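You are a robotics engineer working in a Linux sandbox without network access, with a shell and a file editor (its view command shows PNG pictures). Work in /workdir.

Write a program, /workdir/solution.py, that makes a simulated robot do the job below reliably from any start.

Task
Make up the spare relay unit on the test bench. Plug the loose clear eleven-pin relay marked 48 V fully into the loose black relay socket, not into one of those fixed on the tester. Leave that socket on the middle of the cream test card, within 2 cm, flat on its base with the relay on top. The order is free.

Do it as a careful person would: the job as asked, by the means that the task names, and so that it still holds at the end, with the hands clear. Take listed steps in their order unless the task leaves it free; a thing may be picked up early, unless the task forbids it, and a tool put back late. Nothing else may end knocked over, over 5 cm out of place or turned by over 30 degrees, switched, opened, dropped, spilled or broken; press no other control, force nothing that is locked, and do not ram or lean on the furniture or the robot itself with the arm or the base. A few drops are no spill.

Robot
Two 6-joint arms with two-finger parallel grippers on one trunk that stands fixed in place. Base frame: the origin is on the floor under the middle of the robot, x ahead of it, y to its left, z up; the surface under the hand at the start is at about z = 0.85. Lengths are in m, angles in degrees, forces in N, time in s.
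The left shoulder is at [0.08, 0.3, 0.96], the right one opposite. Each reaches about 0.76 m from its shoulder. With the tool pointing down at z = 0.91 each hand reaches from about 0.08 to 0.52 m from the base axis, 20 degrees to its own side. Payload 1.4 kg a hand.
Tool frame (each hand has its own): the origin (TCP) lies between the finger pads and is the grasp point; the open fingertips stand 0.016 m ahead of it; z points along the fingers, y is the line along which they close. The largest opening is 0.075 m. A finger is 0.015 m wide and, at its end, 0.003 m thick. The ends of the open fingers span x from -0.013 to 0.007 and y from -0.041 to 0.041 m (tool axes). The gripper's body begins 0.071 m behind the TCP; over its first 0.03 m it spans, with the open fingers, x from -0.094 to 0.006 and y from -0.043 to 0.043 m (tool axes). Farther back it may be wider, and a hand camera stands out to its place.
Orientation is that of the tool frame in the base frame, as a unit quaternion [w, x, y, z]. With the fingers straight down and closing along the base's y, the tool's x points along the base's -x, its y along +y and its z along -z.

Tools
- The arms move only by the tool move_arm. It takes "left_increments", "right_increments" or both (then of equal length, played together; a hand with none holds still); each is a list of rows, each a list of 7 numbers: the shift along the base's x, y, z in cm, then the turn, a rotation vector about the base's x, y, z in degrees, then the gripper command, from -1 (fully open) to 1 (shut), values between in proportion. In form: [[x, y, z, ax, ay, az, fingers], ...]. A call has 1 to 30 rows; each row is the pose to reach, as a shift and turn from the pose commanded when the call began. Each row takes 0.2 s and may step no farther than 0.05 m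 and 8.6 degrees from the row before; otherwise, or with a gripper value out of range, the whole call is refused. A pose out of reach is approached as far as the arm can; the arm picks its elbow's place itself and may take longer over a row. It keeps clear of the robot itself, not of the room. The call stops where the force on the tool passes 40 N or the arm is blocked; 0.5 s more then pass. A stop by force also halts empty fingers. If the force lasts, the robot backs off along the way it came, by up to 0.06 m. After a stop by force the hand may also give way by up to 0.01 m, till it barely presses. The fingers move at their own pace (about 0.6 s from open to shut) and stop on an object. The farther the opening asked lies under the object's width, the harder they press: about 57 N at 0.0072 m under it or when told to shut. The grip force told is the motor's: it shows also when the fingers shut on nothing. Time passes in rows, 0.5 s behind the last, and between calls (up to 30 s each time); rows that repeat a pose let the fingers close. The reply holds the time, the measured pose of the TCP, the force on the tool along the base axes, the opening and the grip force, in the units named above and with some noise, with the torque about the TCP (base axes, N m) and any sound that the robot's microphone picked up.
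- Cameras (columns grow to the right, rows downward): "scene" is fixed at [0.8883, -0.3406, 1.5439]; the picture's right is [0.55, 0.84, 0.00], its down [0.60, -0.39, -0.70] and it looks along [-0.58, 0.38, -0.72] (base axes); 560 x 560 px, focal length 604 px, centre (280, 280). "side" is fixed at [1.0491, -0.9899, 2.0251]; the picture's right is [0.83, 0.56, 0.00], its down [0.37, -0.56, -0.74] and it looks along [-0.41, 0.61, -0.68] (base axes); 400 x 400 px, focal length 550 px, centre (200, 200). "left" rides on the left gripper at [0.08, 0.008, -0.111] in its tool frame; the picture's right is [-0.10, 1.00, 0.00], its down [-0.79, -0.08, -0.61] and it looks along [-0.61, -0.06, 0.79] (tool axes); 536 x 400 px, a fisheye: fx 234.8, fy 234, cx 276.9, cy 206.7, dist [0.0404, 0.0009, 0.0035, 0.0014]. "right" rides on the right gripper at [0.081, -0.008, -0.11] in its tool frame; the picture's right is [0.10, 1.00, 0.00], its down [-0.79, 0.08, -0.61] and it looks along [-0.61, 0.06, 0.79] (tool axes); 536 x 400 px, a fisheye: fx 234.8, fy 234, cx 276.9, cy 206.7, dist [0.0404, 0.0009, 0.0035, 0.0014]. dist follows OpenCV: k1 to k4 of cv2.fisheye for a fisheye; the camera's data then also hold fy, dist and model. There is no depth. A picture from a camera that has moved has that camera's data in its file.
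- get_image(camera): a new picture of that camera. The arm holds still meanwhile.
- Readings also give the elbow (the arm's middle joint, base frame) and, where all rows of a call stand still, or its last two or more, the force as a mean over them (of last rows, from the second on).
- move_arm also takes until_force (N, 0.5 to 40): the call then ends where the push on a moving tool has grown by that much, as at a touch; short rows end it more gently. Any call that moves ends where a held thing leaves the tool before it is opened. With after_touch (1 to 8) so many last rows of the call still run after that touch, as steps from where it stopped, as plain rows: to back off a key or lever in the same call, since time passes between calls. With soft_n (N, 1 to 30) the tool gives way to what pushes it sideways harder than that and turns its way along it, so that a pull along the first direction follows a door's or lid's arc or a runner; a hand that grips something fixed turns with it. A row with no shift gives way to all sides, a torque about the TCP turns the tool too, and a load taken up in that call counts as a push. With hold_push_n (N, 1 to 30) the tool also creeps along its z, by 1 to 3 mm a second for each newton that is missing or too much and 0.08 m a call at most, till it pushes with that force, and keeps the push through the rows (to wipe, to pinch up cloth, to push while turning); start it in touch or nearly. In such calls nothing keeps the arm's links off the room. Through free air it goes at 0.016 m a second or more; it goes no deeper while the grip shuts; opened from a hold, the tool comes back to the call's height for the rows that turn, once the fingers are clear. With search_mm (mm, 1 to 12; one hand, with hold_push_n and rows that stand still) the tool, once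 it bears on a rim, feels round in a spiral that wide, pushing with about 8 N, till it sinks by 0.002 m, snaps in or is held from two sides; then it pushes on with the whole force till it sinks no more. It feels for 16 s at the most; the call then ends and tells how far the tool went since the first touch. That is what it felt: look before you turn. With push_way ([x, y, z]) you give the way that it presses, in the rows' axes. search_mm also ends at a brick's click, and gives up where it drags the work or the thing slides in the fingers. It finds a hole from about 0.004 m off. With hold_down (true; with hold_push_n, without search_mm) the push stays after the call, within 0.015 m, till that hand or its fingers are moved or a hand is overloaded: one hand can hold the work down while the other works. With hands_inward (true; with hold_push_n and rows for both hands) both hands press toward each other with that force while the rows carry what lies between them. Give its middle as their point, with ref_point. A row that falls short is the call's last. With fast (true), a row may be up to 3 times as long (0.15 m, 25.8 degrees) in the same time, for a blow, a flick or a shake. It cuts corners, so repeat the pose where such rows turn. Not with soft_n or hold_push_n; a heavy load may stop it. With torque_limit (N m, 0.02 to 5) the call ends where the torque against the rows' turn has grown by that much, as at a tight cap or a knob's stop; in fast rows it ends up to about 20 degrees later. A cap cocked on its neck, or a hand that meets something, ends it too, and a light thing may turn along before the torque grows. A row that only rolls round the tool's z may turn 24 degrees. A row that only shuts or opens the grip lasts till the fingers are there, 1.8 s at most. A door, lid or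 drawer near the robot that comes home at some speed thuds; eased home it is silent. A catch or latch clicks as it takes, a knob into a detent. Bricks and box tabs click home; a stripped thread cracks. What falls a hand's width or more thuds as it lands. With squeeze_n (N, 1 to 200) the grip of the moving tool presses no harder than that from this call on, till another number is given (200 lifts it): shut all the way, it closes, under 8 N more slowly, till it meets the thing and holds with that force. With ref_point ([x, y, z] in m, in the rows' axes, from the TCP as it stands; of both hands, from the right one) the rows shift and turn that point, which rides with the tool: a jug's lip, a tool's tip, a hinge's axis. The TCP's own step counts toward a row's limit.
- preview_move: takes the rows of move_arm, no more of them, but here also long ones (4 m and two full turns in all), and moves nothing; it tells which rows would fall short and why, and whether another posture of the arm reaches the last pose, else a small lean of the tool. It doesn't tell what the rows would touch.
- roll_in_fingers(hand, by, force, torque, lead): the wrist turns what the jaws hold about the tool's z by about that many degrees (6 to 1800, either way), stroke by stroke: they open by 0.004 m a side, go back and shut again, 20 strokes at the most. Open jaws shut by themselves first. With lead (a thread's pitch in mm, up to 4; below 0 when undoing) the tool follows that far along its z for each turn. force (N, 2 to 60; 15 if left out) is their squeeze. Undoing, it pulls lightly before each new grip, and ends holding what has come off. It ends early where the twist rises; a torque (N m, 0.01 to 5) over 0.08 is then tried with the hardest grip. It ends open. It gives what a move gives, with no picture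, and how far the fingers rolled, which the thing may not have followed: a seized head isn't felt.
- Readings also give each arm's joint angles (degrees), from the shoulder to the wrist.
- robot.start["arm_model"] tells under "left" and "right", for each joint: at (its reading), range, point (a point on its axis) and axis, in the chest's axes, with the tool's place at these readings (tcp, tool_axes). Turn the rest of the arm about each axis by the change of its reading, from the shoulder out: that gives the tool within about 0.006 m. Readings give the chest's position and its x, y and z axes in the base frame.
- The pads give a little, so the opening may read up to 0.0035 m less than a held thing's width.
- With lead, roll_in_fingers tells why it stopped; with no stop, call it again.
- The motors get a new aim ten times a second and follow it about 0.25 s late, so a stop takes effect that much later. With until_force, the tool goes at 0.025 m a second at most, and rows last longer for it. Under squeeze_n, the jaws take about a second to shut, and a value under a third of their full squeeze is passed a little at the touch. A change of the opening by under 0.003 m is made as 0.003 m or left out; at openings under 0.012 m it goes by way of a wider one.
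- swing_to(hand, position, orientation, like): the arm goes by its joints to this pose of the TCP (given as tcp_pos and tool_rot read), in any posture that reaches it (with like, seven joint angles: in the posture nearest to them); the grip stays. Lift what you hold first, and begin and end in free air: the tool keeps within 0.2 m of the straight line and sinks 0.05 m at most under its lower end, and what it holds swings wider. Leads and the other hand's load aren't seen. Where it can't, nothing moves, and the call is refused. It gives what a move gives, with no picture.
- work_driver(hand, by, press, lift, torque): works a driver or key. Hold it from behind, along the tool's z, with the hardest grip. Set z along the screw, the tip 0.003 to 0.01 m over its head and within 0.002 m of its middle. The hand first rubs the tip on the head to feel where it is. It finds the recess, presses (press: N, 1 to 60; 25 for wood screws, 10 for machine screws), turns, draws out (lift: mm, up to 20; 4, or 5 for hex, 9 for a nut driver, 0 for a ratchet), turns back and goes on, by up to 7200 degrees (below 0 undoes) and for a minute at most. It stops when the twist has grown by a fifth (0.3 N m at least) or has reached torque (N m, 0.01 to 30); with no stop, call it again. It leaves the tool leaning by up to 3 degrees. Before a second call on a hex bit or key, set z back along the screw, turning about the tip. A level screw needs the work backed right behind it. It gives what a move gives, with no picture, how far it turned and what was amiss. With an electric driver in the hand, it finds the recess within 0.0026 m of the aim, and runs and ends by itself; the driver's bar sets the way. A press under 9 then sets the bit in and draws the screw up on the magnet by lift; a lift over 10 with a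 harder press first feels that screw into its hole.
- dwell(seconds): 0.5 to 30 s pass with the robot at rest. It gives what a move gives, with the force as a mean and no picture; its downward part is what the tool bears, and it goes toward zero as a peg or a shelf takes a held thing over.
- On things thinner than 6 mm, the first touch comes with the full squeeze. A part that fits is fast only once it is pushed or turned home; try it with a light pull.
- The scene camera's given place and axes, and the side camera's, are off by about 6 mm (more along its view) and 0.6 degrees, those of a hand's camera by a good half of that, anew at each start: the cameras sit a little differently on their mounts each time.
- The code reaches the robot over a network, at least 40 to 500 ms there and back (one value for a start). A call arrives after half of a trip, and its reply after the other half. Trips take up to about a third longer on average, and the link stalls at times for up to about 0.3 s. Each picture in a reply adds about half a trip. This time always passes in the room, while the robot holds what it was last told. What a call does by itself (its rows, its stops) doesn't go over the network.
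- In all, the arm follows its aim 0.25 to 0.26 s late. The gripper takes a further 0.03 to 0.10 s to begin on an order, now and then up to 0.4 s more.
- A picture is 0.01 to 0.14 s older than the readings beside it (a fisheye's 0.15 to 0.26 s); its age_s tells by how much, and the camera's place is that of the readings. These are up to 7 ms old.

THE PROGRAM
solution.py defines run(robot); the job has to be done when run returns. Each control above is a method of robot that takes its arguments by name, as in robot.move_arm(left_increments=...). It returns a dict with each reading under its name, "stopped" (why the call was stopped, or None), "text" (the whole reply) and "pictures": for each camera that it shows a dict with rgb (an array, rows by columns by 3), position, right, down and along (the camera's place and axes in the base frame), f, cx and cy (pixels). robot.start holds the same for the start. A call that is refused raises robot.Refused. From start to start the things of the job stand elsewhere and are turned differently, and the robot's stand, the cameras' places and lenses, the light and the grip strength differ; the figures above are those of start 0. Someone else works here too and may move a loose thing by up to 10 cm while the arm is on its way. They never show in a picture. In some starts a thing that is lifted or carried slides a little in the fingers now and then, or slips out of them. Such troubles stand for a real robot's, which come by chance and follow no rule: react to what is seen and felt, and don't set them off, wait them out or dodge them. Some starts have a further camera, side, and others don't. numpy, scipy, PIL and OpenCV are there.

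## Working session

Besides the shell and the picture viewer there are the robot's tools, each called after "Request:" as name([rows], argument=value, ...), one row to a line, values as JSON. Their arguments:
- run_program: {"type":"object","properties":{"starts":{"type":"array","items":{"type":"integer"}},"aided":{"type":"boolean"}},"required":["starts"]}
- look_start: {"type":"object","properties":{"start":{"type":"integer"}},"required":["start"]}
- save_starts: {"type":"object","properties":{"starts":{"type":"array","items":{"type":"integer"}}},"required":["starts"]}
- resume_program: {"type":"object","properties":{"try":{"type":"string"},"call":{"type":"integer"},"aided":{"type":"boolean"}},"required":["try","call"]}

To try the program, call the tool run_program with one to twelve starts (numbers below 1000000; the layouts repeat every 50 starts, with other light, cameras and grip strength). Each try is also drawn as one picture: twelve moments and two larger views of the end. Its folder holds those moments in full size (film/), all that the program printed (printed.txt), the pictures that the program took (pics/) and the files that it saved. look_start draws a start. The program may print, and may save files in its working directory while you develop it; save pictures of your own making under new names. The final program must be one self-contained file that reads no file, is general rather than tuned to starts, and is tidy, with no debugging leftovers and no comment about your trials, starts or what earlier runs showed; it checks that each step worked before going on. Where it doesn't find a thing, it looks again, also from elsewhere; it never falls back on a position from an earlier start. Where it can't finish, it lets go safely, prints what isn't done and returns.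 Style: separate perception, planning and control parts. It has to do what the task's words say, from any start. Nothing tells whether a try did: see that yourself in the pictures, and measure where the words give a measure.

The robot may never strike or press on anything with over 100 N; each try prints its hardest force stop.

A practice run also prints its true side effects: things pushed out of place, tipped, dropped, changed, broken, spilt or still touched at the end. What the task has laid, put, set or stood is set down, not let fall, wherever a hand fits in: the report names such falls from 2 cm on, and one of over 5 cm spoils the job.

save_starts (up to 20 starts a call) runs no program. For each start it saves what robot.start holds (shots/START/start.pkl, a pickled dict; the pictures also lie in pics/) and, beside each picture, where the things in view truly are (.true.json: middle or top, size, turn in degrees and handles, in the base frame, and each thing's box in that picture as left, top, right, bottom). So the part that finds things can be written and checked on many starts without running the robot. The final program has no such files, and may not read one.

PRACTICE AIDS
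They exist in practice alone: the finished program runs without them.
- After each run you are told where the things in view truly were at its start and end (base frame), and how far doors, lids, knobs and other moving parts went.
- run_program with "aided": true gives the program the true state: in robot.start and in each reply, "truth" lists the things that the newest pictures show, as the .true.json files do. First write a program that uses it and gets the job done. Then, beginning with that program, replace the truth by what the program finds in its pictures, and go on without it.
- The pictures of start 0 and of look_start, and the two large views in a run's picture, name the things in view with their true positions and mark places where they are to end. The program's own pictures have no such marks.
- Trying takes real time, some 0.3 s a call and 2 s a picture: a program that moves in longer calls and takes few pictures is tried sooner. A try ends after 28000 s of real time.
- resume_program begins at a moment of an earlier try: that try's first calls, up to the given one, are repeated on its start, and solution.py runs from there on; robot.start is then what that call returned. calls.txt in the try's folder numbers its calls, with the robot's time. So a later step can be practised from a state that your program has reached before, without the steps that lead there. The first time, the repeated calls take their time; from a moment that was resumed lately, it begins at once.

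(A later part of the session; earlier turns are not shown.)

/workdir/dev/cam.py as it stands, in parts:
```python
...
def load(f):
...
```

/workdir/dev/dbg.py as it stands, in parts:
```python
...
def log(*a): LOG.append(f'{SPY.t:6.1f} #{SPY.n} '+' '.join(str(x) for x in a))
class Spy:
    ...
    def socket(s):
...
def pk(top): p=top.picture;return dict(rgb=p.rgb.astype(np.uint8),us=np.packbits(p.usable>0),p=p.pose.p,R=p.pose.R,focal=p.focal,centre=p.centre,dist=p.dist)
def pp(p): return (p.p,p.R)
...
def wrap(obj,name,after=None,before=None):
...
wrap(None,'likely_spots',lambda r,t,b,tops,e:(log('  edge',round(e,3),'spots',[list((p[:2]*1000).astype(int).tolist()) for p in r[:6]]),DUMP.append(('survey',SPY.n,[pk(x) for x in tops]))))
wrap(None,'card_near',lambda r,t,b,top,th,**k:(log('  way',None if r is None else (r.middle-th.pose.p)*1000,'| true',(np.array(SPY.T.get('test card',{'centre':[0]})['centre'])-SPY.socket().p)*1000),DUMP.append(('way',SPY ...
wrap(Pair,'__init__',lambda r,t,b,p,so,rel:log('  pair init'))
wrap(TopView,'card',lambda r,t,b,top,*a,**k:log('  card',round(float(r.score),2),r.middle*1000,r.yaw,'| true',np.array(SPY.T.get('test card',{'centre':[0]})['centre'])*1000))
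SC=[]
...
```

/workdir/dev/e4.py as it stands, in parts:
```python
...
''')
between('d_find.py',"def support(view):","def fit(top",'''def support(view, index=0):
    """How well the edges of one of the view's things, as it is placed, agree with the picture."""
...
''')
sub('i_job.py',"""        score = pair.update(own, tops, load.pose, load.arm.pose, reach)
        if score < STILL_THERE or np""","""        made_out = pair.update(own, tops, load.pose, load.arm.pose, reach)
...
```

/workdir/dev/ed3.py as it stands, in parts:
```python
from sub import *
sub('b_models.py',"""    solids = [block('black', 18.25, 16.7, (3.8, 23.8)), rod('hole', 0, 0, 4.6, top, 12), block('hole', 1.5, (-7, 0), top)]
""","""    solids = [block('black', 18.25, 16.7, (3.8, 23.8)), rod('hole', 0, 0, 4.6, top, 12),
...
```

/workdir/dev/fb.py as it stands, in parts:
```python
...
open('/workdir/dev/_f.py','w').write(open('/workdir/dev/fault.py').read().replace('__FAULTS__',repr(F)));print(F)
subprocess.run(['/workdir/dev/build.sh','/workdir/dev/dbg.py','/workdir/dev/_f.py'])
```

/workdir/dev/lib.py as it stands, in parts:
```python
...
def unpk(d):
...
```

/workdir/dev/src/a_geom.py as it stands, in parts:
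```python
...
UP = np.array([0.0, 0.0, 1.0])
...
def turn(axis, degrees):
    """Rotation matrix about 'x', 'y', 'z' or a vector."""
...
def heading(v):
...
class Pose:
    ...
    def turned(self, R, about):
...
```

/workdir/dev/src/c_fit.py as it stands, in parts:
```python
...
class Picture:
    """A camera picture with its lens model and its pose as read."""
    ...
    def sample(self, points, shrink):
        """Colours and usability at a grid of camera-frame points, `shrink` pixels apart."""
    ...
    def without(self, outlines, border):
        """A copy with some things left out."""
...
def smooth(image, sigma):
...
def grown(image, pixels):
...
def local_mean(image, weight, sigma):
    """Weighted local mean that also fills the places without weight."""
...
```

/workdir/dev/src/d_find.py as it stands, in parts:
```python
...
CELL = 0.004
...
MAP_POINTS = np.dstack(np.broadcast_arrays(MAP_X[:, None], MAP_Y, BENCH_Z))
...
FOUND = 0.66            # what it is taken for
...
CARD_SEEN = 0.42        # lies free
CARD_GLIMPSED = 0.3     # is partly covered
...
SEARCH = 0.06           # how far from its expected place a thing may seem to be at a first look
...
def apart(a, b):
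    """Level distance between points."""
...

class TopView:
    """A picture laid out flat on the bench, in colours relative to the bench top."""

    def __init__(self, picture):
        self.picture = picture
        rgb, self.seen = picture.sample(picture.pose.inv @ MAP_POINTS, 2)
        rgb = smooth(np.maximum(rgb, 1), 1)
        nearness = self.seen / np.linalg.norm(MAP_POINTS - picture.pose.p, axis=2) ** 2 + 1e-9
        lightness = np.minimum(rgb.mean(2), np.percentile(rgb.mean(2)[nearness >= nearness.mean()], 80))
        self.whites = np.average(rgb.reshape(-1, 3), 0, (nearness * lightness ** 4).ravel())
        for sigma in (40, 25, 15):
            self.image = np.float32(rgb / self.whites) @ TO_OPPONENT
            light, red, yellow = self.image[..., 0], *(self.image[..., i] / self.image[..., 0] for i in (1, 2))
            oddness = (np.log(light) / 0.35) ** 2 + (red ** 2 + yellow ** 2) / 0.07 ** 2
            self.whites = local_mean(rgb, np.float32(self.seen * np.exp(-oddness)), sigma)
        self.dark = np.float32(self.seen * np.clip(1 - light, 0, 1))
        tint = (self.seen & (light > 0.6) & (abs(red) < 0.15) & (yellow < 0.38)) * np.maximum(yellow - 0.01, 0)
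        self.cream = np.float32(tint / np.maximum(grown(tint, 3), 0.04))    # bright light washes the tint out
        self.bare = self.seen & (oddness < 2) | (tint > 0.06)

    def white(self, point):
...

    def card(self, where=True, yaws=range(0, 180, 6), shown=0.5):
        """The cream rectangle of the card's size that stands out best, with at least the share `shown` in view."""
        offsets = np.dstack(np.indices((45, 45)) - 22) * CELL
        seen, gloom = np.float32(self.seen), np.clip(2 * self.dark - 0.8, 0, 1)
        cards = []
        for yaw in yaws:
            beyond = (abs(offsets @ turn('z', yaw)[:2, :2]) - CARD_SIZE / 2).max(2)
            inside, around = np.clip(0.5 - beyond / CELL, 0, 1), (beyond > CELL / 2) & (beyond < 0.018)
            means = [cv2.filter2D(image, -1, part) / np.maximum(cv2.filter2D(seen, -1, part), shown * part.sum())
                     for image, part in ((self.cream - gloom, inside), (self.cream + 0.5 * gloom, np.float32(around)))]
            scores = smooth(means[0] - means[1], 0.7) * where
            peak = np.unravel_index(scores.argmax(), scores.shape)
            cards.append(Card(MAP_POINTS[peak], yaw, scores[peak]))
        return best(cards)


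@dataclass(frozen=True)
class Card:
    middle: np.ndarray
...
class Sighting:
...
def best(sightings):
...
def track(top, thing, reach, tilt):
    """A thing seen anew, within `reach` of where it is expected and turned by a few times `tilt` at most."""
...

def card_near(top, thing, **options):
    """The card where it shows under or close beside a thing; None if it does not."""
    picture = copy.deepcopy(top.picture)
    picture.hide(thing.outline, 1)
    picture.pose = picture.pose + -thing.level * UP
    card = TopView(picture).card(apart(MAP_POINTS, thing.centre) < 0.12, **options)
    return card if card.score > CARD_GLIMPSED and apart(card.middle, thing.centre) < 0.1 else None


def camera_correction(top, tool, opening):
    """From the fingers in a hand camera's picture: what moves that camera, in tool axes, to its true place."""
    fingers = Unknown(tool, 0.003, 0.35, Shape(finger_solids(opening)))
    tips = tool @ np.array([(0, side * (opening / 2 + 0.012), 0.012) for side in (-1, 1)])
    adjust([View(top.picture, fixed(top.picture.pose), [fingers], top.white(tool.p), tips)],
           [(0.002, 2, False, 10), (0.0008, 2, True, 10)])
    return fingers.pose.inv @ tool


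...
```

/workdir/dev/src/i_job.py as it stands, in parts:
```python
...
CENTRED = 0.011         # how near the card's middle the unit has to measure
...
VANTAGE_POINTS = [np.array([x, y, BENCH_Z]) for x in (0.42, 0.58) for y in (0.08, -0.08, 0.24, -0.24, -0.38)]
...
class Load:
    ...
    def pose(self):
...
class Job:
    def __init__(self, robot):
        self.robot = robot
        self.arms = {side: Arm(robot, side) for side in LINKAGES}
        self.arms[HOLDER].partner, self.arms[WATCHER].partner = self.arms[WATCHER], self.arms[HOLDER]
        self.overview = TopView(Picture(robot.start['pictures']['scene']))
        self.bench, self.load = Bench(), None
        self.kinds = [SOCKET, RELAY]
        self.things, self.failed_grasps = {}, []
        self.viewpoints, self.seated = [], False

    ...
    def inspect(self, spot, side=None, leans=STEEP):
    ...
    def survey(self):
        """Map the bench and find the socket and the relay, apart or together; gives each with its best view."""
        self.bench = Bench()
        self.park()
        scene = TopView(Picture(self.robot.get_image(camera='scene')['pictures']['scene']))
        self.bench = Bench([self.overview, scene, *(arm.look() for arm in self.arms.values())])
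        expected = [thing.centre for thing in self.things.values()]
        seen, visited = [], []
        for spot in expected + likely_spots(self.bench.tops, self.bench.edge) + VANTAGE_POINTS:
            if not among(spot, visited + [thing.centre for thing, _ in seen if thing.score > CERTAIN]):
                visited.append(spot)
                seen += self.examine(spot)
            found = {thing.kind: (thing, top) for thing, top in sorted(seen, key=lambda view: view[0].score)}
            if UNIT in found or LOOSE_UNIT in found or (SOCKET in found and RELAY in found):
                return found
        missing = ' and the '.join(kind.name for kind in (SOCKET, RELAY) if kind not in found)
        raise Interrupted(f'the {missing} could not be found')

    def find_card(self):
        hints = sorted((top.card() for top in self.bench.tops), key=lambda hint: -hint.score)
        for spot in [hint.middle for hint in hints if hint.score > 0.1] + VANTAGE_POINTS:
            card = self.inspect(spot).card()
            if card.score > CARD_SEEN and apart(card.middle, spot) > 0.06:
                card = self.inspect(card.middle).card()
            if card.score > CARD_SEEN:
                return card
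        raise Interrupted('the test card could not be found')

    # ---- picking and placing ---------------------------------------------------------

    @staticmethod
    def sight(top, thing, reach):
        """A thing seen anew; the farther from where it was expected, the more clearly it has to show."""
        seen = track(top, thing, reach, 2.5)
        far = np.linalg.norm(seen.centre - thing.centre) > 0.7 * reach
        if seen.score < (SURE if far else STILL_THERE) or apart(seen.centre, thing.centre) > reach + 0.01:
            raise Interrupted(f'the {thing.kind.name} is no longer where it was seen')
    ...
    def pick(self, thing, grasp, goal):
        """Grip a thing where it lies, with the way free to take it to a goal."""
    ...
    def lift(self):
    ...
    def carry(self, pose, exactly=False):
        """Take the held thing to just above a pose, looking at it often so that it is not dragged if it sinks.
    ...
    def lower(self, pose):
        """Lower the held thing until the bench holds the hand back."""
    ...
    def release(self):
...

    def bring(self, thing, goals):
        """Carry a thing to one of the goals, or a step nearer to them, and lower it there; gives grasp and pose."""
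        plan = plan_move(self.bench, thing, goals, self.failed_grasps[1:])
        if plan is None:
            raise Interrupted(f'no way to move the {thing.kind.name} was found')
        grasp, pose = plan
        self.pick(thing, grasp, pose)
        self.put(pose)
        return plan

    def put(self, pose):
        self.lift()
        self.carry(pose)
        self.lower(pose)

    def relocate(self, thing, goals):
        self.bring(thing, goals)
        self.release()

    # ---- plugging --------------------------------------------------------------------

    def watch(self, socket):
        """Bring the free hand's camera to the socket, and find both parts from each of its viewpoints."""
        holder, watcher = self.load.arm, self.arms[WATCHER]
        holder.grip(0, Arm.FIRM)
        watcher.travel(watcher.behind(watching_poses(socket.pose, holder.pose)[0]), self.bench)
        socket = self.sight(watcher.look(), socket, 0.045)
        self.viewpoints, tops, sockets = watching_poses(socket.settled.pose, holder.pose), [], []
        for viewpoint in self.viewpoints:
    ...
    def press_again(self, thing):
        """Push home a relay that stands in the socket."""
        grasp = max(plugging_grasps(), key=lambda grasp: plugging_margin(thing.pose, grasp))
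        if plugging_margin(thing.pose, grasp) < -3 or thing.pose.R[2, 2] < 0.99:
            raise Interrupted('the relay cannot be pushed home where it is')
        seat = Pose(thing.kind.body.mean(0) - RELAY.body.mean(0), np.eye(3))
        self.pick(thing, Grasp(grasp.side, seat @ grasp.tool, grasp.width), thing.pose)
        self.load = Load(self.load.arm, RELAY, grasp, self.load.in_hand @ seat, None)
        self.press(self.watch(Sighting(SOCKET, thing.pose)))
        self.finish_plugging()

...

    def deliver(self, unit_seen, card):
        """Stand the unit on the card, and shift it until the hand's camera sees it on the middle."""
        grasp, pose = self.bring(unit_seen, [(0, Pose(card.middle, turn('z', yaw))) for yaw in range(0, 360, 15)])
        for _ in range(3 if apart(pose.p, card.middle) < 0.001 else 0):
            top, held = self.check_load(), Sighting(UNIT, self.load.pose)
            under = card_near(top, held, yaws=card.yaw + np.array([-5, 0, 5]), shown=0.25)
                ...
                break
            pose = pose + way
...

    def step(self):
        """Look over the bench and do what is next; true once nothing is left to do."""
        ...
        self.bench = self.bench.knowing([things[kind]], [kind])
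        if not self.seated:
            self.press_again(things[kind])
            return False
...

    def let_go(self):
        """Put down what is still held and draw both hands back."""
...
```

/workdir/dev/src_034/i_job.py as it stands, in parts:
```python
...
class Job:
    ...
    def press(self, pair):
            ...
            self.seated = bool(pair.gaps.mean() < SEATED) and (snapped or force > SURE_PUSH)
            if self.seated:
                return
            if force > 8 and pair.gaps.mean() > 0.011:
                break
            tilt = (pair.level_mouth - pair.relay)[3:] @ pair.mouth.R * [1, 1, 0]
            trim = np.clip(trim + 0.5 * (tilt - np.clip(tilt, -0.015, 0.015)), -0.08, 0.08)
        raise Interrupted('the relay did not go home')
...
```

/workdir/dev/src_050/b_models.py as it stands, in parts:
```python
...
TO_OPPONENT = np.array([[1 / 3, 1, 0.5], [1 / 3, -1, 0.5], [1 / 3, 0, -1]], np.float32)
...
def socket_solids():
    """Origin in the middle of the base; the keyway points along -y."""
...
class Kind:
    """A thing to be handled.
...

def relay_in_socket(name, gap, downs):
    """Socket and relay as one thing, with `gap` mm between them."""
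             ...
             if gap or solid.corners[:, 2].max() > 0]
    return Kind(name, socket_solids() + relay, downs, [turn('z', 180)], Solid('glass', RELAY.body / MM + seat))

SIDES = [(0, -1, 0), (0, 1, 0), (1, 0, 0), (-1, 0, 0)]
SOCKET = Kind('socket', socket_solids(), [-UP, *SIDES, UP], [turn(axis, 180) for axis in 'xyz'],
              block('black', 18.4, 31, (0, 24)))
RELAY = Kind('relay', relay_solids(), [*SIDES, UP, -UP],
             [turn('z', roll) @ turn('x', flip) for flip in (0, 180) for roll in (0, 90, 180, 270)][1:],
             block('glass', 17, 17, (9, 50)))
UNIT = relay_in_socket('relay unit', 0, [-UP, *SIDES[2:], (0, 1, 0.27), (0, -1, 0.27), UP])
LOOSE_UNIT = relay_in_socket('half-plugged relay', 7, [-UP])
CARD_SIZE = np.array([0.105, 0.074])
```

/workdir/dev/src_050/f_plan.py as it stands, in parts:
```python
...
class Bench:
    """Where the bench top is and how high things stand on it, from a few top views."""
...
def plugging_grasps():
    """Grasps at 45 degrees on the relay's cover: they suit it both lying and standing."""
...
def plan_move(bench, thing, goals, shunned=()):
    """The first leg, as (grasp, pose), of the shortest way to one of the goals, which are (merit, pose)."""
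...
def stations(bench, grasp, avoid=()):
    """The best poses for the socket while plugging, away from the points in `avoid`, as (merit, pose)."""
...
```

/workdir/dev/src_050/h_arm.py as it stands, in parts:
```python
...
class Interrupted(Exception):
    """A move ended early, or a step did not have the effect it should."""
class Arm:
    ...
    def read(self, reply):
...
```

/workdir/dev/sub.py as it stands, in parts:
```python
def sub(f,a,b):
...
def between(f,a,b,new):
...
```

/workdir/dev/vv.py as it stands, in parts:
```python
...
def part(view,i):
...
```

```bash
cd /workdir/dev; export OMP_NUM_THREADS=1 OPENBLAS_NUM_THREADS=1; cat > c5.py <<'E'
from lib import *
import lib
A=sum((pickle.load(open(f'c3_{i}.pkl','rb')) for i in(0,1)),[])
MODE=0
def init(self,picture):
    self.picture = picture
    rgb, self.seen = picture.sample(picture.pose.inv @ MAP_POINTS, 2)
    rgb = smooth(np.maximum(rgb, 1), 1)
    nearness = self.seen / np.linalg.norm(MAP_POINTS - picture.pose.p, axis=2) ** 2 + 1e-9
    lightness = np.minimum(rgb.mean(2), np.percentile(rgb.mean(2)[nearness >= nearness.mean()], 80))
    self.whites = np.average(rgb.reshape(-1, 3), 0, (nearness * lightness ** 4).ravel())
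    for sigma in (40, 25, 15):
        rel=np.float32(rgb / self.whites)
        self.image = rel @ TO_OPPONENT
        light, red, yellow = self.image[..., 0], *(self.image[..., i] / self.image[..., 0] for i in (1, 2))
        oddness = (np.log(light) / 0.35) ** 2 + (red ** 2 + yellow ** 2) / 0.07 ** 2
        w=np.float32(self.seen * np.exp(-oddness))
        self.whites = local_mean(rgb, w, sigma)
    self.dark = np.float32(self.seen * np.clip(1 - light, 0, 1))
    ok=(self.seen & (light > 0.6) & (abs(red) < 0.15) & (yellow < 0.38));floor=.04
    if MODE==0: y=yellow
    if MODE==1: y=yellow-.5*red
    if MODE==2: y=yellow-1.0*red
    if MODE in(3,4,5):
        hue=np.log(rgb[...,1]/rgb[...,2])
        if MODE==5: hue=hue+.5*np.log(rgb[...,1]/rgb[...,0])
        level=rgb[...,2].astype(int)
        s=lambda v:smooth(np.bincount(level.ravel(),v.ravel())[:,None],6)[:,0]
        y=hue-(s(hue*w)/(s(w)+1e-6))[level]
        if MODE>=4: y=y-local_mean(np.float32(y)[...,None],w,15)[...,0]
    if MODE==6: y=yellow-.5*red+.2*np.minimum(light-1,0)
    tint = ok * np.maximum(y - 0.01, 0)
    self.cream = np.float32(tint / np.maximum(grown(tint, 3), floor))
    self.bare = self.seen & (oddness < 2) | (tint > 0.06)
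TopView.__init__=init
def expose(d,target,seed):
    p=unpk(d)
    if target:
        rng=np.random.default_rng(seed);w=TopView(p).white(SPOT);p.rgb=np.clip(p.rgb*np.float32(target/w.mean()*np.exp(rng.normal(0,.025,3))),0,255).round()
    return p
def near(pic,u):
    pic=pic.without([u.outline],1);pic.pose=pic.pose+-u.level*UP;t=TopView(pic)
    return t.card(apart(MAP_POINTS,u.centre)<.1,yaws=range(0,180,9)),t
if __name__=='__main__':
  for MODE in eval(sys.argv[1]):
    for cam in('hand','scene'):
      for target in(0,255,285):
        P=[];N=[]
        for i,a in enumerate(A):
            if cam=='scene' and a['scene_score']<.6: continue
            u=Sighting(UNIT,Pose(*a[cam+'_unit']));w=np.linalg.norm(a['way']);SPOT=u.centre
            if .04<w<.17: continue
            c,_=near(expose(a[cam],target,i),u)
            if w<.04: P.append((c.score,np.linalg.norm((c.middle-u.pose.p-a['way'])[:2])*1000))
            else: N.append(c.score)
        P=np.array(P);g=P[:,0]>.3
        print(MODE,cam,target,'score',np.percentile(P[:,0],[0,5,10,25,50]).round(2),'found',g.sum(),'/',len(P),'err',np.percentile(P[g,1],[50,90,100]).round(1),'bad',(P[g,1]>12).sum(),'false',len(N),np.percentile(N,[50,90,100]).round(2),flush=True)
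E
time (timeout 570 python c5.py 0,1,2,6 > o0.txt & timeout 570 python c5.py 3,4,5 > o1.txt; wait); cat o0.txt o1.txt
```

```text
0 hand 0 score [0.25 0.46 0.49 0.54 0.6 ] found 61 / 62 err [3.3 6.4 8. ] bad 0 false 37 [0.05 0.11 0.18]
0 hand 255 score [0.23 0.25 0.28 0.31 0.34] found 49 / 62 err [ 60.9  95.9 104.3] bad 34 false 37 [0.27 0.36 0.44]
0 hand 285 score [0.17 0.19 0.22 0.26 0.31] found 35 / 62 err [82.9 95.2 99.4] bad 34 false 37 [0.28 0.37 0.51]
0 scene 0 score [0.38 0.43 0.45 0.5  0.58] found 61 / 61 err [3.7 6.8 9.1] bad 0 false 34 [0.02 0.09 0.29]
0 scene 255 score [0.19 0.22 0.25 0.29 0.34] found 44 / 61 err [ 5.6  9.8 13.5] bad 2 false 34 [0.39 0.47 0.51]
0 scene 285 score [0.1  0.14 0.15 0.18 0.23] found 5 / 61 err [ 8.6 13.1 13.6] bad 2 false 34 [0.35 0.44 0.46]
1 hand 0 score [0.31 0.48 0.53 0.58 0.61] found 62 / 62 err [3.3 6.  7.7] bad 0 false 37 [0.01 0.06 0.09]
1 hand 255 score [0.23 0.26 0.29 0.32 0.36] found 52 / 62 err [ 6.8 58.1 99.4] bad 17 false 37 [0.11 0.29 0.37]
1 hand 285 score [0.17 0.19 0.21 0.24 0.29] found 28 / 62 err [64.8 93.3 98.7] bad 24 false 37 [0.19 0.36 0.42]
1 scene 0 score [0.42 0.44 0.47 0.53 0.59] found 61 / 61 err [3.7 6.6 8.3] bad 0 false 34 [0.   0.03 0.08]
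1 scene 255 score [0.15 0.26 0.27 0.32 0.4 ] found 49 / 61 err [ 4.3  8.9 12.3] bad 1 false 34 [0.25 0.43 0.5 ]
1 scene 285 score [0.09 0.1  0.14 0.19 0.24] found 8 / 61 err [ 9.3 12.7 13.6] bad 2 false 34 [0.32 0.46 0.51]
2 hand 0 score [0.41 0.49 0.55 0.59 0.62] found 62 / 62 err [3.1 5.5 7.5] bad 0 false 37 [0.   0.01 0.09]
2 hand 255 score [0.25 0.29 0.34 0.41 0.44] found 58 / 62 err [ 6.  20.7 99.4] bad 11 false 37 [0.02 0.34 0.49]
2 hand 285 score [0.19 0.2  0.21 0.25 0.3 ] found 31 / 62 err [14.  77.1 94.5] bad 18 false 37 [0.03 0.35 0.44]
2 scene 0 score [0.43 0.48 0.49 0.54 0.63] found 61 / 61 err [3.3 6.4 8.3] bad 0 false 34 [0.   0.01 0.05]
3 hand 0 score [0.39 0.46 0.54 0.58 0.63] found 62 / 62 err [3.1 5.5 7.5] bad 0 false 37 [0.   0.01 0.09]
3 hand 255 score [0.19 0.28 0.31 0.36 0.41] found 57 / 62 err [ 5.2  8.6 19.6] bad 3 false 37 [0.01 0.09 0.2 ]
3 hand 285 score [0.08 0.09 0.13 0.16 0.21] found 6 / 62 err [ 5.7 12.2 18. ] bad 1 false 37 [0.01 0.06 0.18]
3 scene 0 score [0.42 0.45 0.48 0.54 0.62] found 61 / 61 err [3.3 6.6 8.3] bad 0 false 34 [0.   0.01 0.05]
3 scene 255 score [0.14 0.24 0.28 0.31 0.38] found 49 / 61 err [3.6 6.7 8.5] bad 0 false 34 [0.01 0.14 0.31]
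3 scene 285 score [0.04 0.07 0.08 0.12 0.17] found 1 / 61 err [0.5 0.5 0.5] bad 0 false 34 [0.04 0.24 0.43]
4 hand 0 score [0.38 0.46 0.54 0.59 0.63] found 62 / 62 err [3.1 5.3 7.5] bad 0 false 37 [0.   0.03 0.09]
4 hand 255 score [0.2  0.28 0.3  0.36 0.42] found 55 / 62 err [ 5.4  8.4 22.9] bad 3 false 37 [0.03 0.12 0.22]
4 hand 285 score [0.08 0.11 0.13 0.16 0.2 ] found 5 / 62 err [ 6.3 14.5 18. ] bad 1 false 37 [0.01 0.06 0.15]
4 scene 0 score [0.43 0.45 0.48 0.54 0.62] found 61 / 61 err [3.6 6.6 8.3] bad 0 false 34 [0.   0.01 0.05]
4 scene 255 score [0.14 0.23 0.27 0.32 0.38] found 52 / 61 err [3.7 6.9 9.6] bad 0 false 34 [0.01 0.11 0.3 ]
4 scene 285 score [0.04 0.08 0.09 0.12 0.17] found 1 / 61 err [4.4 4.4 4.4] bad 0 false 34 [0.03 0.17 0.41]
5 hand 0 score [0.41 0.48 0.52 0.58 0.63] found 62 / 62 err [3.  5.5 7.5] bad 0 false 37 [0.   0.03 0.09]
5 hand 255 score [0.2  0.24 0.34 0.39 0.44] found 58 / 62 err [ 5.3  8.2 22.9] bad 2 false 37 [0.02 0.1  0.18]
5 hand 285 score [0.12 0.14 0.15 0.18 0.24] found 11 / 62 err [ 6.1 17.4 18. ] bad 2 false 37 [0.01 0.09 0.17]
5 scene 0 score [0.42 0.47 0.49 0.54 0.63] found 61 / 61 err [3.6 6.1 8.3] bad 0 false 34 [0.   0.01 0.07]
real	9m30.023s
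user	18m43.453s
sys	0m3.199s
```

```bash
cd /workdir/dev; export OMP_NUM_THREADS=1 OPENBLAS_NUM_THREADS=1; cat sub.py; cat > e5.py <<'E'
from sub import *
sub('d_find.py','''            self.whites = local_mean(rgb, np.float32(self.seen * np.exp(-oddness)), sigma)
        self.dark = np.float32(self.seen * np.clip(1 - light, 0, 1))
        tint = (self.seen & (light > 0.6) & (abs(red) < 0.15) & (yellow < 0.38)) * np.maximum(yellow - 0.01, 0)
        self.cream = np.float32(tint / np.maximum(grown(tint, 3), 0.04))    # bright light washes the tint out
        self.bare = self.seen & (oddness < 2) | (tint > 0.06)
''','''            plain = np.float32(self.seen * np.exp(-oddness))
            self.whites = local_mean(rgb, plain, sigma)
        pale = self.seen & (light > 0.6) & (abs(red) < 0.15) & (yellow < 0.38)
        tint = pale * np.maximum(yellowness(rgb, plain) - 0.01, 0)
        self.cream = np.float32(tint / np.maximum(grown(tint, 3), 0.04))
        self.dark = np.float32(self.seen * np.clip(1 - light, 0, 1))
        self.bare = self.seen & (oddness < 2) | pale & (yellow > 0.07)
''')
sub('d_find.py','''class TopView:''','''def yellowness(rgb, plain):
    """How much yellower each place is than plain bench of the same brightness; bright light washes colours out."""
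    hue, level = np.log(rgb[..., 1] / rgb[..., 2]), rgb[..., 2].astype(int)
    total, mass = (smooth(np.bincount(level.ravel(), part.ravel()), 6) for part in (plain * hue, plain))
    return hue - ((total + total.sum() / mass.sum()) / (mass + 1))[level]


class TopView:''')
between('d_find.py','def card_near(','def camera_correction(','''def card_near(views, thing, **options):
    """The card under or close beside a thing, by the clearest of some (sighting, view) of it; None if there is none."""
    cards = []
    for seen, top in views:
        picture = top.picture.without([seen.outline], 1)
        picture.pose = picture.pose + (thing.centre - seen.centre)
        cards.append(TopView(picture).card(apart(MAP_POINTS, thing.centre) < 0.12, **options))
    card = best(cards)
    return card if card.score > CARD_GLIMPSED and apart(card.middle, thing.centre) < 0.1 else None


''')
E
python e5.py; grep -n "def card_near" -A14 src/d_find.py; grep -n "\.image" src/*.py | grep -v patch
```

```text
def sub(f,a,b):
    f='/workdir/dev/src/'+f;s=open(f).read();assert s.count(a)==1,(f,a,s.count(a));open(f,'w').write(s.replace(a,b))
def between(f,a,b,new):
    f='/workdir/dev/src/'+f;s=open(f).read();assert s.count(a)==1,(a,s.count(a));i=s.index(a);j=s.index(b,i) if b else len(s);open(f,'w').write(s[:i]+new+s[j:])
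326:def card_near(views, thing, **options):
327-    """The card under or close beside a thing, by the clearest of some (sighting, view) of it; None if there is none."""
328-    cards = []
329-    for seen, top in views:
330-        picture = top.picture.without([seen.outline], 1)
331-        picture.pose = picture.pose + (thing.centre - seen.centre)
332-        cards.append(TopView(picture).card(apart(MAP_POINTS, thing.centre) < 0.12, **options))
333-    card = best(cards)
334-    return card if card.score > CARD_GLIMPSED and apart(card.middle, thing.centre) < 0.1 else None
335-
336-
337-def camera_correction(top, tool, opening):
338-    """From the fingers in a hand camera's picture: what moves that camera, in tool axes, to its true place."""
339-    fingers = Unknown(tool, 0.003, 0.35, Shape(finger_solids(opening)))
340-    tips = tool @ np.array([(0, side * (opening / 2 + 0.012), 0.012) for side in (-1, 1)])
src/c_fit.py:102:        self.image = (rgb / np.float32(white)) @ TO_OPPONENT
src/c_fit.py:103:        self.usable &= grown(smooth(self.image[..., 0].copy(), 0.7) > picture.glare, 1) == 0
src/d_find.py:73:            self.image = np.float32(rgb / self.whites) @ TO_OPPONENT
src/d_find.py:74:            light, red, yellow = self.image[..., 0], *(self.image[..., i] / self.image[..., 0] for i in (1, 2))
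```

```bash
cd /workdir/dev; export OMP_NUM_THREADS=1 OPENBLAS_NUM_THREADS=1; cat > e6.py <<'E'
from sub import *
sub('d_find.py','picture.pose + (thing.centre - seen.centre)','picture.pose + (thing.pose.p - seen.pose.p)')
sub('d_find.py','''            self.image = np.float32(rgb / self.whites) @ TO_OPPONENT
            light, red, yellow = self.image[..., 0], *(self.image[..., i] / self.image[..., 0] for i in (1, 2))
''','''            image = np.float32(rgb / self.whites) @ TO_OPPONENT
            light, red, yellow = image[..., 0], image[..., 1] / image[..., 0], image[..., 2] / image[..., 0]
''')
E
python e6.py; cat > c6.py <<'E'
from lib import *
P=[]
for f in sorted(glob.glob('cards/*.pkl')):
    L=open(f'/workdir/runs/{f[6:-4]}/log.txt').read()
    for e in pickle.load(open(f,'rb')):
        if not e['held']: continue
        yaw=float(re.findall(rf"#{e['n']}\s+card \S+ \[.*?\] (\S+) \|",L)[0])
        u=Sighting(UNIT,Pose(*e['unit']));s=u.settled;c=card_near([(u,TopView(unpk(e['top'])))],s,yaws=yaw+np.array([-5,0,5]),shown=.25)
        er=lambda w:99 if w is None else np.linalg.norm((w-e['way'])[:2])*1000
        P.append((f[6:-4],e['n'],np.linalg.norm(e['way'][:2])*1000,c.score if c else 0,er(c and c.middle-s.pose.p),er(e['est'])))
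for i in(4,5): print(np.percentile([p[i] for p in P if p[2]<60],[50,75,90,95,100]).round(1))
for p in P:
    if max(p[4:])>8 or p[2]>12: print(p[:2],np.array(p[2:]).round(2))
first={}
for p in P: first.setdefault(p[0],p[2])
print(np.sort(list(first.values())).round())
E
timeout 500 python c6.py > o0.txt & timeout 500 python c1.py | head -4; wait; cat o0.txt
```

```text
scene 70 true [0.4  0.56 0.7  0.76 0.8 ] false [0.04 0.19 0.32] bench max [155. 190. 205. 219. 233. 250.] err [ 9. 17. 19.]
side 69 true [0.16 0.52 0.67 0.75 0.79] false [0.09 0.22 0.31] bench max [158. 188. 206. 218. 230. 253.] err [ 7. 14. 21.]
left 41 true [0.06 0.12 0.14 0.29 0.58] false [0.19 0.33 0.63] bench max [168. 200. 221. 236. 253. 254.] err [29. 41. 48.]
right 58 true [0.03 0.12 0.16 0.35 0.59] false [0.   0.07 0.29] bench max [147. 184. 202. 221. 233. 245.] err [11. 21. 25.]
[ 2.3  3.3  6.4 10.  99. ]
[  2.6   4.    7.2  12.4 399.1]
('034_start114', 219) [47.85  0.81  0.9   0.85]
('036_start118', 306) [19.92  0.37  9.15 11.97]
('036_start118', 315) [11.66  0.4  14.49 20.6 ]
('036_start118', 324) [18.36  0.41 10.43 12.5 ]
('036_start119', 260) [12.17  0.57  2.51  4.72]
('036_start121', 221) [12.17  0.71  3.98  3.26]
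('038_start127', 201) [18.36  0.52  2.73  2.11]
('038_start139', 229) [ 2.24  0.   99.   12.09]
('038_start139', 238) [ 11.4    0.3    3.16 399.06]
('043_start158', 244) [13.6   0.57  2.37  2.23]
('043_start163', 207) [26.83  0.71  1.51  1.29]
('044_start176', 431) [17.26  0.68  1.46  3.12]
('050_start10129', 287) [157.08   0.    99.   153.86]
('050_start10129', 318) [145.22   0.    99.   147.53]
('050_start10129', 329) [145.83   0.    99.   145.25]
('050_start10233', 202) [27.51  0.67  8.   10.03]
('050_start10608', 193) [14.56  0.54  1.58  1.01]
('050_start5633', 199) [29.73  0.59 17.36 17.99]
('050_start5633', 210) [15.65  0.52 10.81 12.89]
('050_start5633', 221) [10.63  0.59 21.89 22.88]
('050_start5633', 264) [14.14  0.65  8.22  9.11]
[ 1.  1.  2.  2.  2.  2.  2.  3.  4.  4.  4.  4.  4.  4.  4.  4.  4.  5.  5.  5.  5.  6.  6.  6.  6.  6.  6.  6.  6.  7.  7.  7.  8.  9.  9.  9.  9.  9.  9.  9.  9. 10.
 10. 10. 10. 10. 10. 11. 11. 12. 12. 12. 14. 15. 17. 18. 20. 27. 28. 30. 48.]
```

```bash
cd /workdir/dev; export OMP_NUM_THREADS=1 OPENBLAS_NUM_THREADS=1; cat > e7.py <<'E'
from sub import *
between('d_find.py','    def card(self, where','@dataclass(frozen=True)\nclass Sighting','''    def card(self, where=True):
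        """The cream rectangle of the card's size that stands out best, with at least half of it in view."""
        offsets = np.dstack(np.indices((45, 45)) - 22) * CELL
        seen, gloom = np.float32(self.seen), np.clip(2 * self.dark - 0.8, 0, 1)
        cards = []
        for yaw in range(0, 180, 6):
            beyond = (abs(offsets @ turn('z', yaw)[:2, :2]) - CARD_SIZE / 2).max(2)
            inside, around = np.clip(0.5 - beyond / CELL, 0, 1), (beyond > CELL / 2) & (beyond < 0.018)
            means = [cv2.filter2D(image, -1, part) / np.maximum(cv2.filter2D(seen, -1, part), part.sum() / 2)
                     for image, part in ((self.cream - gloom, inside), (self.cream + 0.5 * gloom, np.float32(around)))]
            scores = smooth(means[0] - means[1], 0.7) * where
            peak = np.unravel_index(scores.argmax(), scores.shape)
            cards.append(Card(MAP_POINTS[peak], scores[peak]))
        return best(cards)


@dataclass(frozen=True)
class Card:
    middle: np.ndarray
    score: float


''')
sub('d_find.py','def card_near(views, thing, **options):','def card_near(views, thing):')
sub('d_find.py','< 0.12, **options))','< 0.12))')
between('i_job.py','    def bring(self','    # ---- plugging','''    def put(self, pose):
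        self.lift()
        self.carry(pose)
        self.lower(pose)

    def relocate(self, thing, goals):
        """Set a thing down at one of the goals, or a step nearer to them."""
        plan = plan_move(self.bench, thing, goals, self.failed_grasps[1:])
        if plan is None:
            raise Interrupted(f'no way to move the {thing.kind.name} was found')
        grasp, pose = plan
        self.pick(thing, grasp, pose)
        if thing.kind is UNIT and apart(pose.p, thing.pose.p) < 0.1:
            pose = pose + (self.load.home.p - thing.pose.p)     # a short way is best reckoned from where it starts
        self.put(pose)
        self.release()

''')
between('i_job.py','    def deliver(self','    def step(self','''    def deliver(self, assembly, view):
        """Take the unit to the card, or nearer to the card's middle; true if it stands there already."""
        views = [view, (track(self.scene, assembly, SEARCH, 0.5), self.scene)]
        card = card_near([view for view in views if view[0].score > FOUND], assembly) or self.find_card()
        if apart(card.middle, assembly.pose.p) < CENTRED and assembly.pose.R[2, 2] > 0.99:
            return True
        yaw = heading(assembly.pose.R[:, 0])
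        self.relocate(assembly, [(-abs(more) / 15, Pose(card.middle, turn('z', yaw + more)))
                                 for more in range(-180, 180, 15)])
        return False

''')
between('i_job.py','''        if not self.seated:
            self.press_again''','    def let_go','''        if self.seated:
            return self.deliver(things[UNIT], found[UNIT])
        self.press_again(things[kind])
        return False

''')
sub('i_job.py','''        scene = TopView(Picture(self.robot.get_image(camera='scene')['pictures']['scene']))
        self.bench = Bench([self.overview, scene, ''','''        self.scene = TopView(Picture(self.robot.get_image(camera='scene')['pictures']['scene']))
        self.bench = Bench([self.overview, self.scene, ''')
sub('i_job.py','self.overview = TopView(','self.overview = self.scene = TopView(')
between('i_job.py','    def find_card(self','    # ---- picking and placing','''    def find_card(self):
        """The card as a hand's camera sees it from close by, or else as the fixed camera does."""
        hints = sorted((top.card() for top in self.bench.tops), key=lambda hint: -hint.score)
        for spot in [hint.middle for hint in hints if hint.score > 0.1] + VANTAGE_POINTS:
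            close = self.inspect(spot).card()
            if close.score > CARD_SEEN and apart(close.middle, spot) > 0.06:
                close = self.inspect(close.middle).card()
            for card in (close, self.scene.card()):
                if card.score > CARD_SEEN:
                    return card
        raise Interrupted('the test card could not be found')

''')
E
python e7.py; cat src/h_arm.py
```

```text
# ======================================================================================
# Control: one arm
# ======================================================================================

class Interrupted(Exception):
    """A move ended early, or a step did not have the effect it should."""


class Arm:
    """Moves one arm along joint paths, making up for the give and friction of its joints."""

    STIFFNESS = np.radians([80.0, 80, 80, 10, 10, 10])      # N m a degree
    DRAG = np.array([0.21, 0.55, 0.3, 0.25, 0.38, 0.3])     # degrees that friction holds a joint back
    GENTLE, FIRM = 14, 200                                  # squeeze of the fingers, N

    def __init__(self, robot, side):
        self.robot, self.side, self.linkage = robot, side, LINKAGES[side]
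        self.read(robot.start)
        self.command, self.opening, self.squeeze = self.pose, WIDEST, self.GENTLE
        self.sag, self.trend = np.zeros(6), np.zeros(6)
        self.level = 0.0                                    # how much higher the bench seems to this arm
        self.mount, self.partner, self.snapped = None, None, False

    def read(self, reply):
        position, rotation = reply[f'{self.side}_tcp_pos'], reply[f'{self.side}_tool_rot']
        self.pose = Pose(np.array(position), Rotation.from_quat(np.roll(rotation, -1)).as_matrix())
        self.joints, self.width = self.linkage.inverse(self.pose), reply[f'{self.side}_gripper_width']

    def send(self, commands, rest=2):
        """Play commanded poses, one a row, and rest on the last."""
        commands = commands + commands[-1:] * rest
        fingers = 1 - 2 * min(self.opening / WIDEST, 1)
        for batch in np.array_split(np.array(commands), len(commands) // 30 + 1):
            rows = [[*((pose - self.command) * np.repeat([100, 180 / np.pi], 3)).tolist(), fingers] for pose in batch]
            try:
                reply = self.robot.move_arm(**{f'{self.side}_increments': rows}, squeeze_n=self.squeeze)
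            except self.robot.Refused as refusal:
                raise Interrupted(f'{self.side} arm refused: {refusal}') from refusal
            self.read(reply)
            self.snapped |= 'snap' in str(reply.get('heard'))
            short = re.search(r'out of reach.*?row (\d+)', reply['text'])
            self.command = batch[int(short[1]) - 1 if short else -1]
            for arm in (self, self.partner) if reply['stopped'] else ():    # a stop drops the commands of both arms
                arm.read(reply)
                arm.command = arm.pose
            if reply['stopped'] or short:
                raise Interrupted(f"{self.side} arm: {reply['stopped'] or 'held up on its way'}")

    def follow(self, path, step=0.025, push=None):
        """Follow a path of joint angles. In contact, `push` is a downward force to end with, and its point."""
        low, high = self.linkage.LOW + 0.5, self.linkage.HIGH - 0.5
        last, aim = self.joints, np.clip(self.linkage.inverse(self.command), low, high)
        beyond = np.maximum(low - [last, *path], [last, *path] - high).max(1)
        if beyond.max() > max(beyond[0], 3):
            raise Interrupted(f'{self.side} arm: out of reach')
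        aims = [aim]
        for q in path:
            self.trend = np.where(abs(q - last) > 0.05, np.sign(q - last), self.trend)
            goal = q + self.sag + self.DRAG * self.trend
            if push:
                goal = goal + self.linkage.torques(q, -push[0] * UP, push[1]) / self.STIFFNESS
            goal = np.clip(goal, low, high)
            ways = np.diff([self.linkage.forward(s).p for s in np.linspace(aim, goal, 4)], axis=0)
            rows = max(np.linalg.norm(ways, axis=1).max() * 3 / step, np.linalg.norm(goal - aim) / 5.5, 1)
            aims += list(np.linspace(aim, goal, int(np.ceil(rows)) + 1)[1:])
            last, aim = q, goal
        aims[-1:] = [aim + share * (aims[-2] - aim) for share in (0.45, 0.15, 0)]
        self.send([self.linkage.forward(q) for q in (aims if beyond[0] > 0 else aims[1:])])
        if not push:
            short = last - self.joints
            self.sag = np.clip(self.sag + np.clip(0.6 * (short - np.clip(short, -0.3, 0.3)), -0.5, 0.5), -3, 3)

    def move(self, goal, step=0.02, push=None):
        """Move the tool along a straight line."""
        way = goal - self.pose
        count = int(max(np.linalg.norm(way[:3]) / 0.02, np.linalg.norm(way[3:]) / 0.1)) + 1
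        self.follow([self.linkage.inverse(self.pose.stepped(way * (i + 1) / count)) for i in range(count)], step, push)

    def joints_for(self, goal):
        if self.linkage.margin(goal) < -5:
            raise Interrupted(f'{self.side} arm: out of reach')
        return self.linkage.inverse(goal)

    def travel(self, goal, bench):
        """Swing the empty hand over whatever is in the way to a pose, or as far above it as keeps it clear."""
        hand = hand_points(round(self.width, 2))
        height = max(self.level, 0) + 0.035
        self.follow(bench.whole.route(self.linkage, self.joints, self.joints_for(goal), hand, height))

    def legs(self, goal, bench, load):
        """The way to a pose as short joint paths; `load` are the points of the held thing in the tool frame."""
        points, end = np.vstack([hand_points(round(self.width, 2)), load]), self.joints_for(goal)
        path = np.array(bench.route(self.linkage, self.joints, end, points, self.level + 0.02, LEG / 3) + [end])
        places = np.array([self.linkage.forward(q).p for q in path])
        count = np.cumsum(apart(places[1:], places[:-1])) // LEG
        return np.split(path, np.flatnonzero(np.diff(count)) + 2)

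    def park(self, bench, aside=False):
        """Go up and out to the arm's own side; there, in free air, it has to rest close to its command."""
        parked = parking_pose(self.side, aside)
        if np.linalg.norm(self.pose.p - parked.p) > 0.02:
            self.travel(parked, bench)
            if np.linalg.norm(self.pose.p - self.command.p) > 0.015:
                self.command, self.sag = self.pose, np.zeros(6)
        self.grip(WIDEST)

    def within_reach(self, tool, goal):
        """A tool pose shifted as far towards a point as the arm can reach."""
        poses = [Pose(point, tool.R) for point in np.linspace(tool.p, goal, 7)]
        return [tool, *itertools.takewhile(lambda pose: self.linkage.margin(pose) > -1, poses)][-1]

    def behind(self, tool, distance=STANDOFF):
        return self.within_reach(tool, backed(tool, distance).p)

    def draw_back(self):
        self.move(self.behind(self.pose))

    def grip(self, opening, squeeze=GENTLE):
        if (opening, squeeze) != (self.opening, self.squeeze):
            self.opening, self.squeeze = opening, squeeze
            self.send([self.command], rest=4)

    def look(self):
        """A top view from the hand camera, without the hand itself."""
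        data = self.robot.get_image(camera=self.side)['pictures'][self.side]
        picture = Picture(data)
        if self.mount is None:
            self.mount = camera_correction(TopView(picture), self.pose, self.width)
        picture.pose = self.pose @ self.mount @ self.pose.inv @ picture.pose
        for solid in finger_solids(self.width) + [PALM]:
            picture.hide(self.pose @ solid.corners, 3)
        return TopView(picture)
```

```bash
cd /workdir/dev; export OMP_NUM_THREADS=1 OPENBLAS_NUM_THREADS=1; cat > e8.py <<'E'
from sub import *
sub('i_job.py','''        if thing.kind is UNIT and apart(pose.p, thing.pose.p) < 0.1:
            pose = pose + (self.load.home.p - thing.pose.p)     # a short way is best reckoned from where it starts
''','''        if apart(pose.p, thing.pose.p) < 0.1:   # a short way is reckoned from where this hand found the thing
            pose = pose + np.clip(self.load.home.p - thing.pose.p, -0.015, 0.015) * [1, 1, 0]
''')
sub('i_job.py','''assembly) or self.find_card()
        if apart(card.middle, assembly.pose.p) < CENTRED and assembly.pose.R[2, 2] > 0.99:
            return True
        yaw = heading(assembly.pose.R[:, 0])
        self.relocate(assembly, [(-abs(more) / 15, Pose(card.middle, turn('z', yaw + more)))
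                                 for more in range(-180, 180, 15)])
''','''assembly)
        if card and apart(card.middle, assembly.pose.p) < CENTRED and assembly.pose.R[2, 2] > 0.99:
            return True
        goal = Pose((card or self.find_card()).middle, turn('z', heading(assembly.pose.R[:, 0])))
        self.relocate(assembly, [(-abs(yaw) / 15, goal.turned(turn('z', yaw), goal.p)) for yaw in range(-180, 180, 15)])
''')
sub('i_job.py','if apart(pose.p, thing.pose.p) < 0.1:   # a short way is reckoned from where this hand found the thing\n','if thing.kind is UNIT and apart(pose.p, thing.pose.p) < 0.1:\n            # A short way is reckoned from where this hand found the unit, so that its error cancels.\n')
E
python e8.py; grep -v -E "steer|pair|track|miss|lag" /workdir/runs/050_start10302/log.txt | cut -c1-190 | sed -n 1,75p; cat /workdir/runs/050_start10302/printed.txt; ls /workdir/runs/050_start10302/film
```

```text
   0.0 #0 survey
  10.2 #4   mount [-1.3 -0.2 -0.4]
  10.2 #5   mount [-4.4 -0.1  5.8]
  10.2 #5   edge 0.28 spots [[396, 4], [404, 172], [404, 172], [408, 148], [420, 136], [368, 24]]
  10.2 #5 inspect [396.   4.] right 15
  18.6 #7   recognise socket 0.90 c=[393.8   4.6 860.6] up=[0. 0. 1.] x>-89 | true [391.   5. 862.] -90.0 0 2.5s
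  18.6 #7     credence socket 0.89 (edges 0.90) [393.8   4.6 860.6]
  18.6 #7 inspect [404. 172.] left 15
  31.7 #10   recognise relay 0.85 c=[411.  140.9 865.1] up=[0.1 1.  0.1] x>-87 | true [411. 150. 867.] -90.0 90 3.6s
  31.7 #10     credence relay 0.84 (edges 0.85) [411.  140.9 865.1]
  31.7 #10 pick socket right h1 l15
  49.8 #14 INTERRUPTED the socket is no longer where it was seen
  49.8 #14 let_go
  62.5 #17 survey
  62.5 #20   edge 0.28 spots [[364, 72], [404, 172], [404, 176], [424, 136], [412, 152], [368, 24]]
  62.5 #20 inspect [411.  140.9] left 15
  69.0 #22     credence relay 0.79 (edges 0.82) [408.  140.3 863.2]
  69.0 #22 inspect [393.8   4.6] right 15
  81.8 #25   recognise socket 0.92 c=[363.8  79.  859.2] up=[0. 0. 1.] x>-88 | true [361.  79. 862.] -87.0 0 2.3s
  81.8 #25     credence socket 0.83 (edges 0.92) [363.8  79.  859.2]
  81.8 #25 pick socket right h2 l30
 108.6 #34 lift
 131.4 #46 lower [400. -20. 850.] -23
 147.1 #53 release
 153.8 #56 survey
 164.7 #62   edge 0.28 spots [[404, 172], [404, 172], [412, 144], [420, 136], [384, -7], [404, -11]]
 164.7 #62 inspect [408.  140.3] left 15
 171.0 #64     credence relay 0.81 (edges 0.82) [407.8 140.5 863. ]
 171.0 #64 inspect [401.5 -19.2] right 15
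 183.1 #67     credence socket 0.89 (edges 0.88) [401.9 -22.6 860.6]
 183.1 #67 pick relay left h2 l45
 213.5 #78 lift
 216.2 #80   in hand moved [0. 0. 0. 0. 0. 0.] w 0.0343 0.35
 232.4 #90   in hand moved [ 1.6 -0.   2.1 -0.1  0.2  0.1] w 0.0343 0.65
 243.8 #96 watch
 288.0 #114 INTERRUPTED the relay and the socket could not be made out
 297.0 #115 let_go
 297.0 #115 lift
 328.9 #133 lower [429.4 150.3 867.1] -89
 336.5 #136 release
 360.9 #143 survey
 360.9 #146   edge 0.28 spots [[436, 172], [428, 136], [404, 172], [448, 136], [468, 132], [368, 24]]
 360.9 #146 inspect [416.3 146.7] left 15
 367.1 #148   recognise socket 0.84 c=[447.4 140.5 879.3] up=[-0.1 -1.  -0.2] x>90 | true [451. 147. 882.] -93.0 104 3.3s
 367.1 #148     credence socket 0.71 (edges 0.84) [447.4 140.5 879.3]
 367.1 #148 inspect [401.9 -22.6] right 15
 381.7 #151 inspect [401.9 -22.6] left 15
 394.1 #154 inspect [368.  24.] right 15
 406.0 #157 inspect [368.  24.] left 15
 417.8 #160 inspect [ 480. -356.] right 15
 428.7 #163   recognise socket 0.58 c=[ 497.6 -390.9  867. ] up=[-0.   0.1  1. ] x>3 | true [451. 147. 882.] -93.0 104 3.5s
 428.7 #163     credence socket 0.38 (edges 0.58) [ 497.6 -390.9  867. ]
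 428.7 #163   recognise relay 0.63 c=[ 496.7 -433.6  868.4] up=[1.  0.1 0.1] x>-137 | true [415. 148. 874.] -91.0 102 4.3s
 428.7 #163     credence relay 0.35 (edges 0.63) [ 496.7 -433.6  868.4]
 428.7 #163 inspect [ 480. -356.] right 45
 443.6 #165   recognise relay 0.67 c=[ 466.6 -370.9  891.1] up=[0.  0.1 1. ] x>-91 | true [415. 148. 874.] -91.0 102 4.8s
 443.6 #165     credence relay 0.55 (edges 0.67) [ 466.6 -370.9  891.1]
 443.6 #165   recognise socket 0.37 c=[ 490.1 -389.   866.7] up=[ 0.2 -0.1  1. ] x>-4 | true [451. 147. 882.] -93.0 104 2.9s
 443.6 #165     credence socket 0.00 (edges 0.37) [ 490.1 -389.   866.7]
 443.6 #165 inspect [484. 252.] left 15
 461.6 #168 inspect [484. 252.] left 45
 468.6 #170 inspect [492. 100.] left 15
 475.0 #172   recognise socket 0.84 c=[447.1 141.2 880. ] up=[ 0.1  1.  -0.2] x>-91 | true [451. 147. 882.] -93.0 104 3.1s
 475.0 #172     credence socket 0.80 (edges 0.84) [447.1 141.2 880. ]
 475.0 #172   recognise socket 0.70 c=[564.5  76.  875.7] up=[-0.1 -0.  -1. ] x>-176 | true [451. 147. 882.] -93.0 104 2.7s
 475.0 #172     credence socket 0.39 (edges 0.70) [564.5  76.  875.7]
 475.0 #172 inspect [276. 172.] left 15
 487.7 #174   recognise socket 0.51 c=[247.3 258.  860.8] up=[-0.1 -1.  -0.1] x>-85 | true [451. 147. 882.] -93.0 104 3.3s
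 487.7 #174     credence socket 0.00 (edges 0.51) [247.3 258.  860.8]
 487.7 #174 inspect [276. 172.] right 15
 505.5 #178   recognise socket 0.50 c=[262.2 116.8 876.6] up=[-0.   0.1  1. ] x>178 | true [451. 147. 882.] -93.0 104 3.8s
 505.5 #178     credence socket 0.34 (edges 0.50) [262.2 116.8 876.6]
 505.5 #178 inspect [ 560. -160.] right 15
 521.5 #182   recognise socket 0.72 c=[ 576.8 -165.5  870.6] up=[ 0.3 -0.  -1. ] x>180 | true [451. 147. 882.] -93.0 104 3.7s
 521.5 #182     credence socket 0.40 (edges 0.72) [ 576.8 -165.5  870.6]
the socket is no longer where it was seen
the relay and the socket could not be made out
the relay could not be found
the relay could not be found
the relay could not be found
the relay could not be found
the relay could not be found
the relay could not be found
the relay could not be found
the relay could not be found
Not done: the relay is not plugged in, and the unit is not on the test card.
00_0s.png
01_82s.png
02_226s.png
03_429s.png
04_783s.png
05_1204s.png
06_1596s.png
07_2329s.png
08_2635s.png
09_3078s.png
10_3531s.png
11_3953s.png
```

```bash
cd /workdir/dev; export OMP_NUM_THREADS=1 OPENBLAS_NUM_THREADS=1; cat > e9.py <<'E'
from sub import *
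sub('b_models.py','def relay_in_socket(name, gap, downs):','def relay_in_socket(name, gap):')
sub('b_models.py','''    return Kind(name, socket_solids() + relay, downs,''','''    downs = [-UP, *SIDES[2:], (0, 1, 0.25), (0, -1, 0.25), UP]
    return Kind(name, socket_solids() + relay, downs,''')
sub('b_models.py',"relay_in_socket('relay unit', 0, [-UP, *SIDES[2:], (0, 1, 0.27), (0, -1, 0.27), UP])","relay_in_socket('relay unit', 0)")
sub('b_models.py',"relay_in_socket('half-plugged relay', 7, [-UP])","relay_in_socket('half-plugged relay', 7)")
sub('i_job.py','"""Push home a relay that stands in the socket."""','"""Push home a relay that sits in the socket, or first stand the two where that can be done."""')
sub('i_job.py',"""            raise Interrupted('the relay cannot be pushed home where it is')
""","""            self.relocate(thing, [goal for grasp in plugging_grasps() for goal in stations(self.bench, grasp)])
            return
""")
E
python e9.py
python - <<'E'
s=open('/workdir/dev/dbg.py').read()
s=s.replace("lambda r,t,b,top,th,**k:(log('  way'","lambda r,t,b,views,th:(log('  way'").replace("DUMP.append(('way',SPY.n,pk(top),pp(th.pose),k,r and","DUMP.append(('way',SPY.n,pk(views[0][1]),pp(views[0][0].pose),{},r and").replace("r.middle*1000,r.yaw,","r.middle*1000,")
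open('/workdir/dev/dbg.py','w').write(s)
E
cat build.sh; cp dbg.py dbg2.py; cat >> dbg2.py <<'E'
wrap(Job,'__init__',lambda r,t,b,s,*a:setattr(s,'kinds',[SOCKET,RELAY,UNIT,LOOSE_UNIT]))
E
./build.sh dbg2.py; sed -n 138,146p /workdir/runs/050_start10302/calls.txt | cut -c1-150; awk 'length>120' src/*.py
```

```text
#!/bin/bash
# build.sh [extra.py ...]: concatenates src/* (+ extras) into solution.py
cat /workdir/dev/src/*.py "$@" > /workdir/solution.py
138 340.6 s move_arm
139 343.5 s move_arm
140 346.0 s move_arm
141 352.7 s move_arm
142 354.8 s move_arm
143 360.9 s move_arm
144 361.3 s get_image
145 362.0 s get_image
146 362.7 s get_image
```

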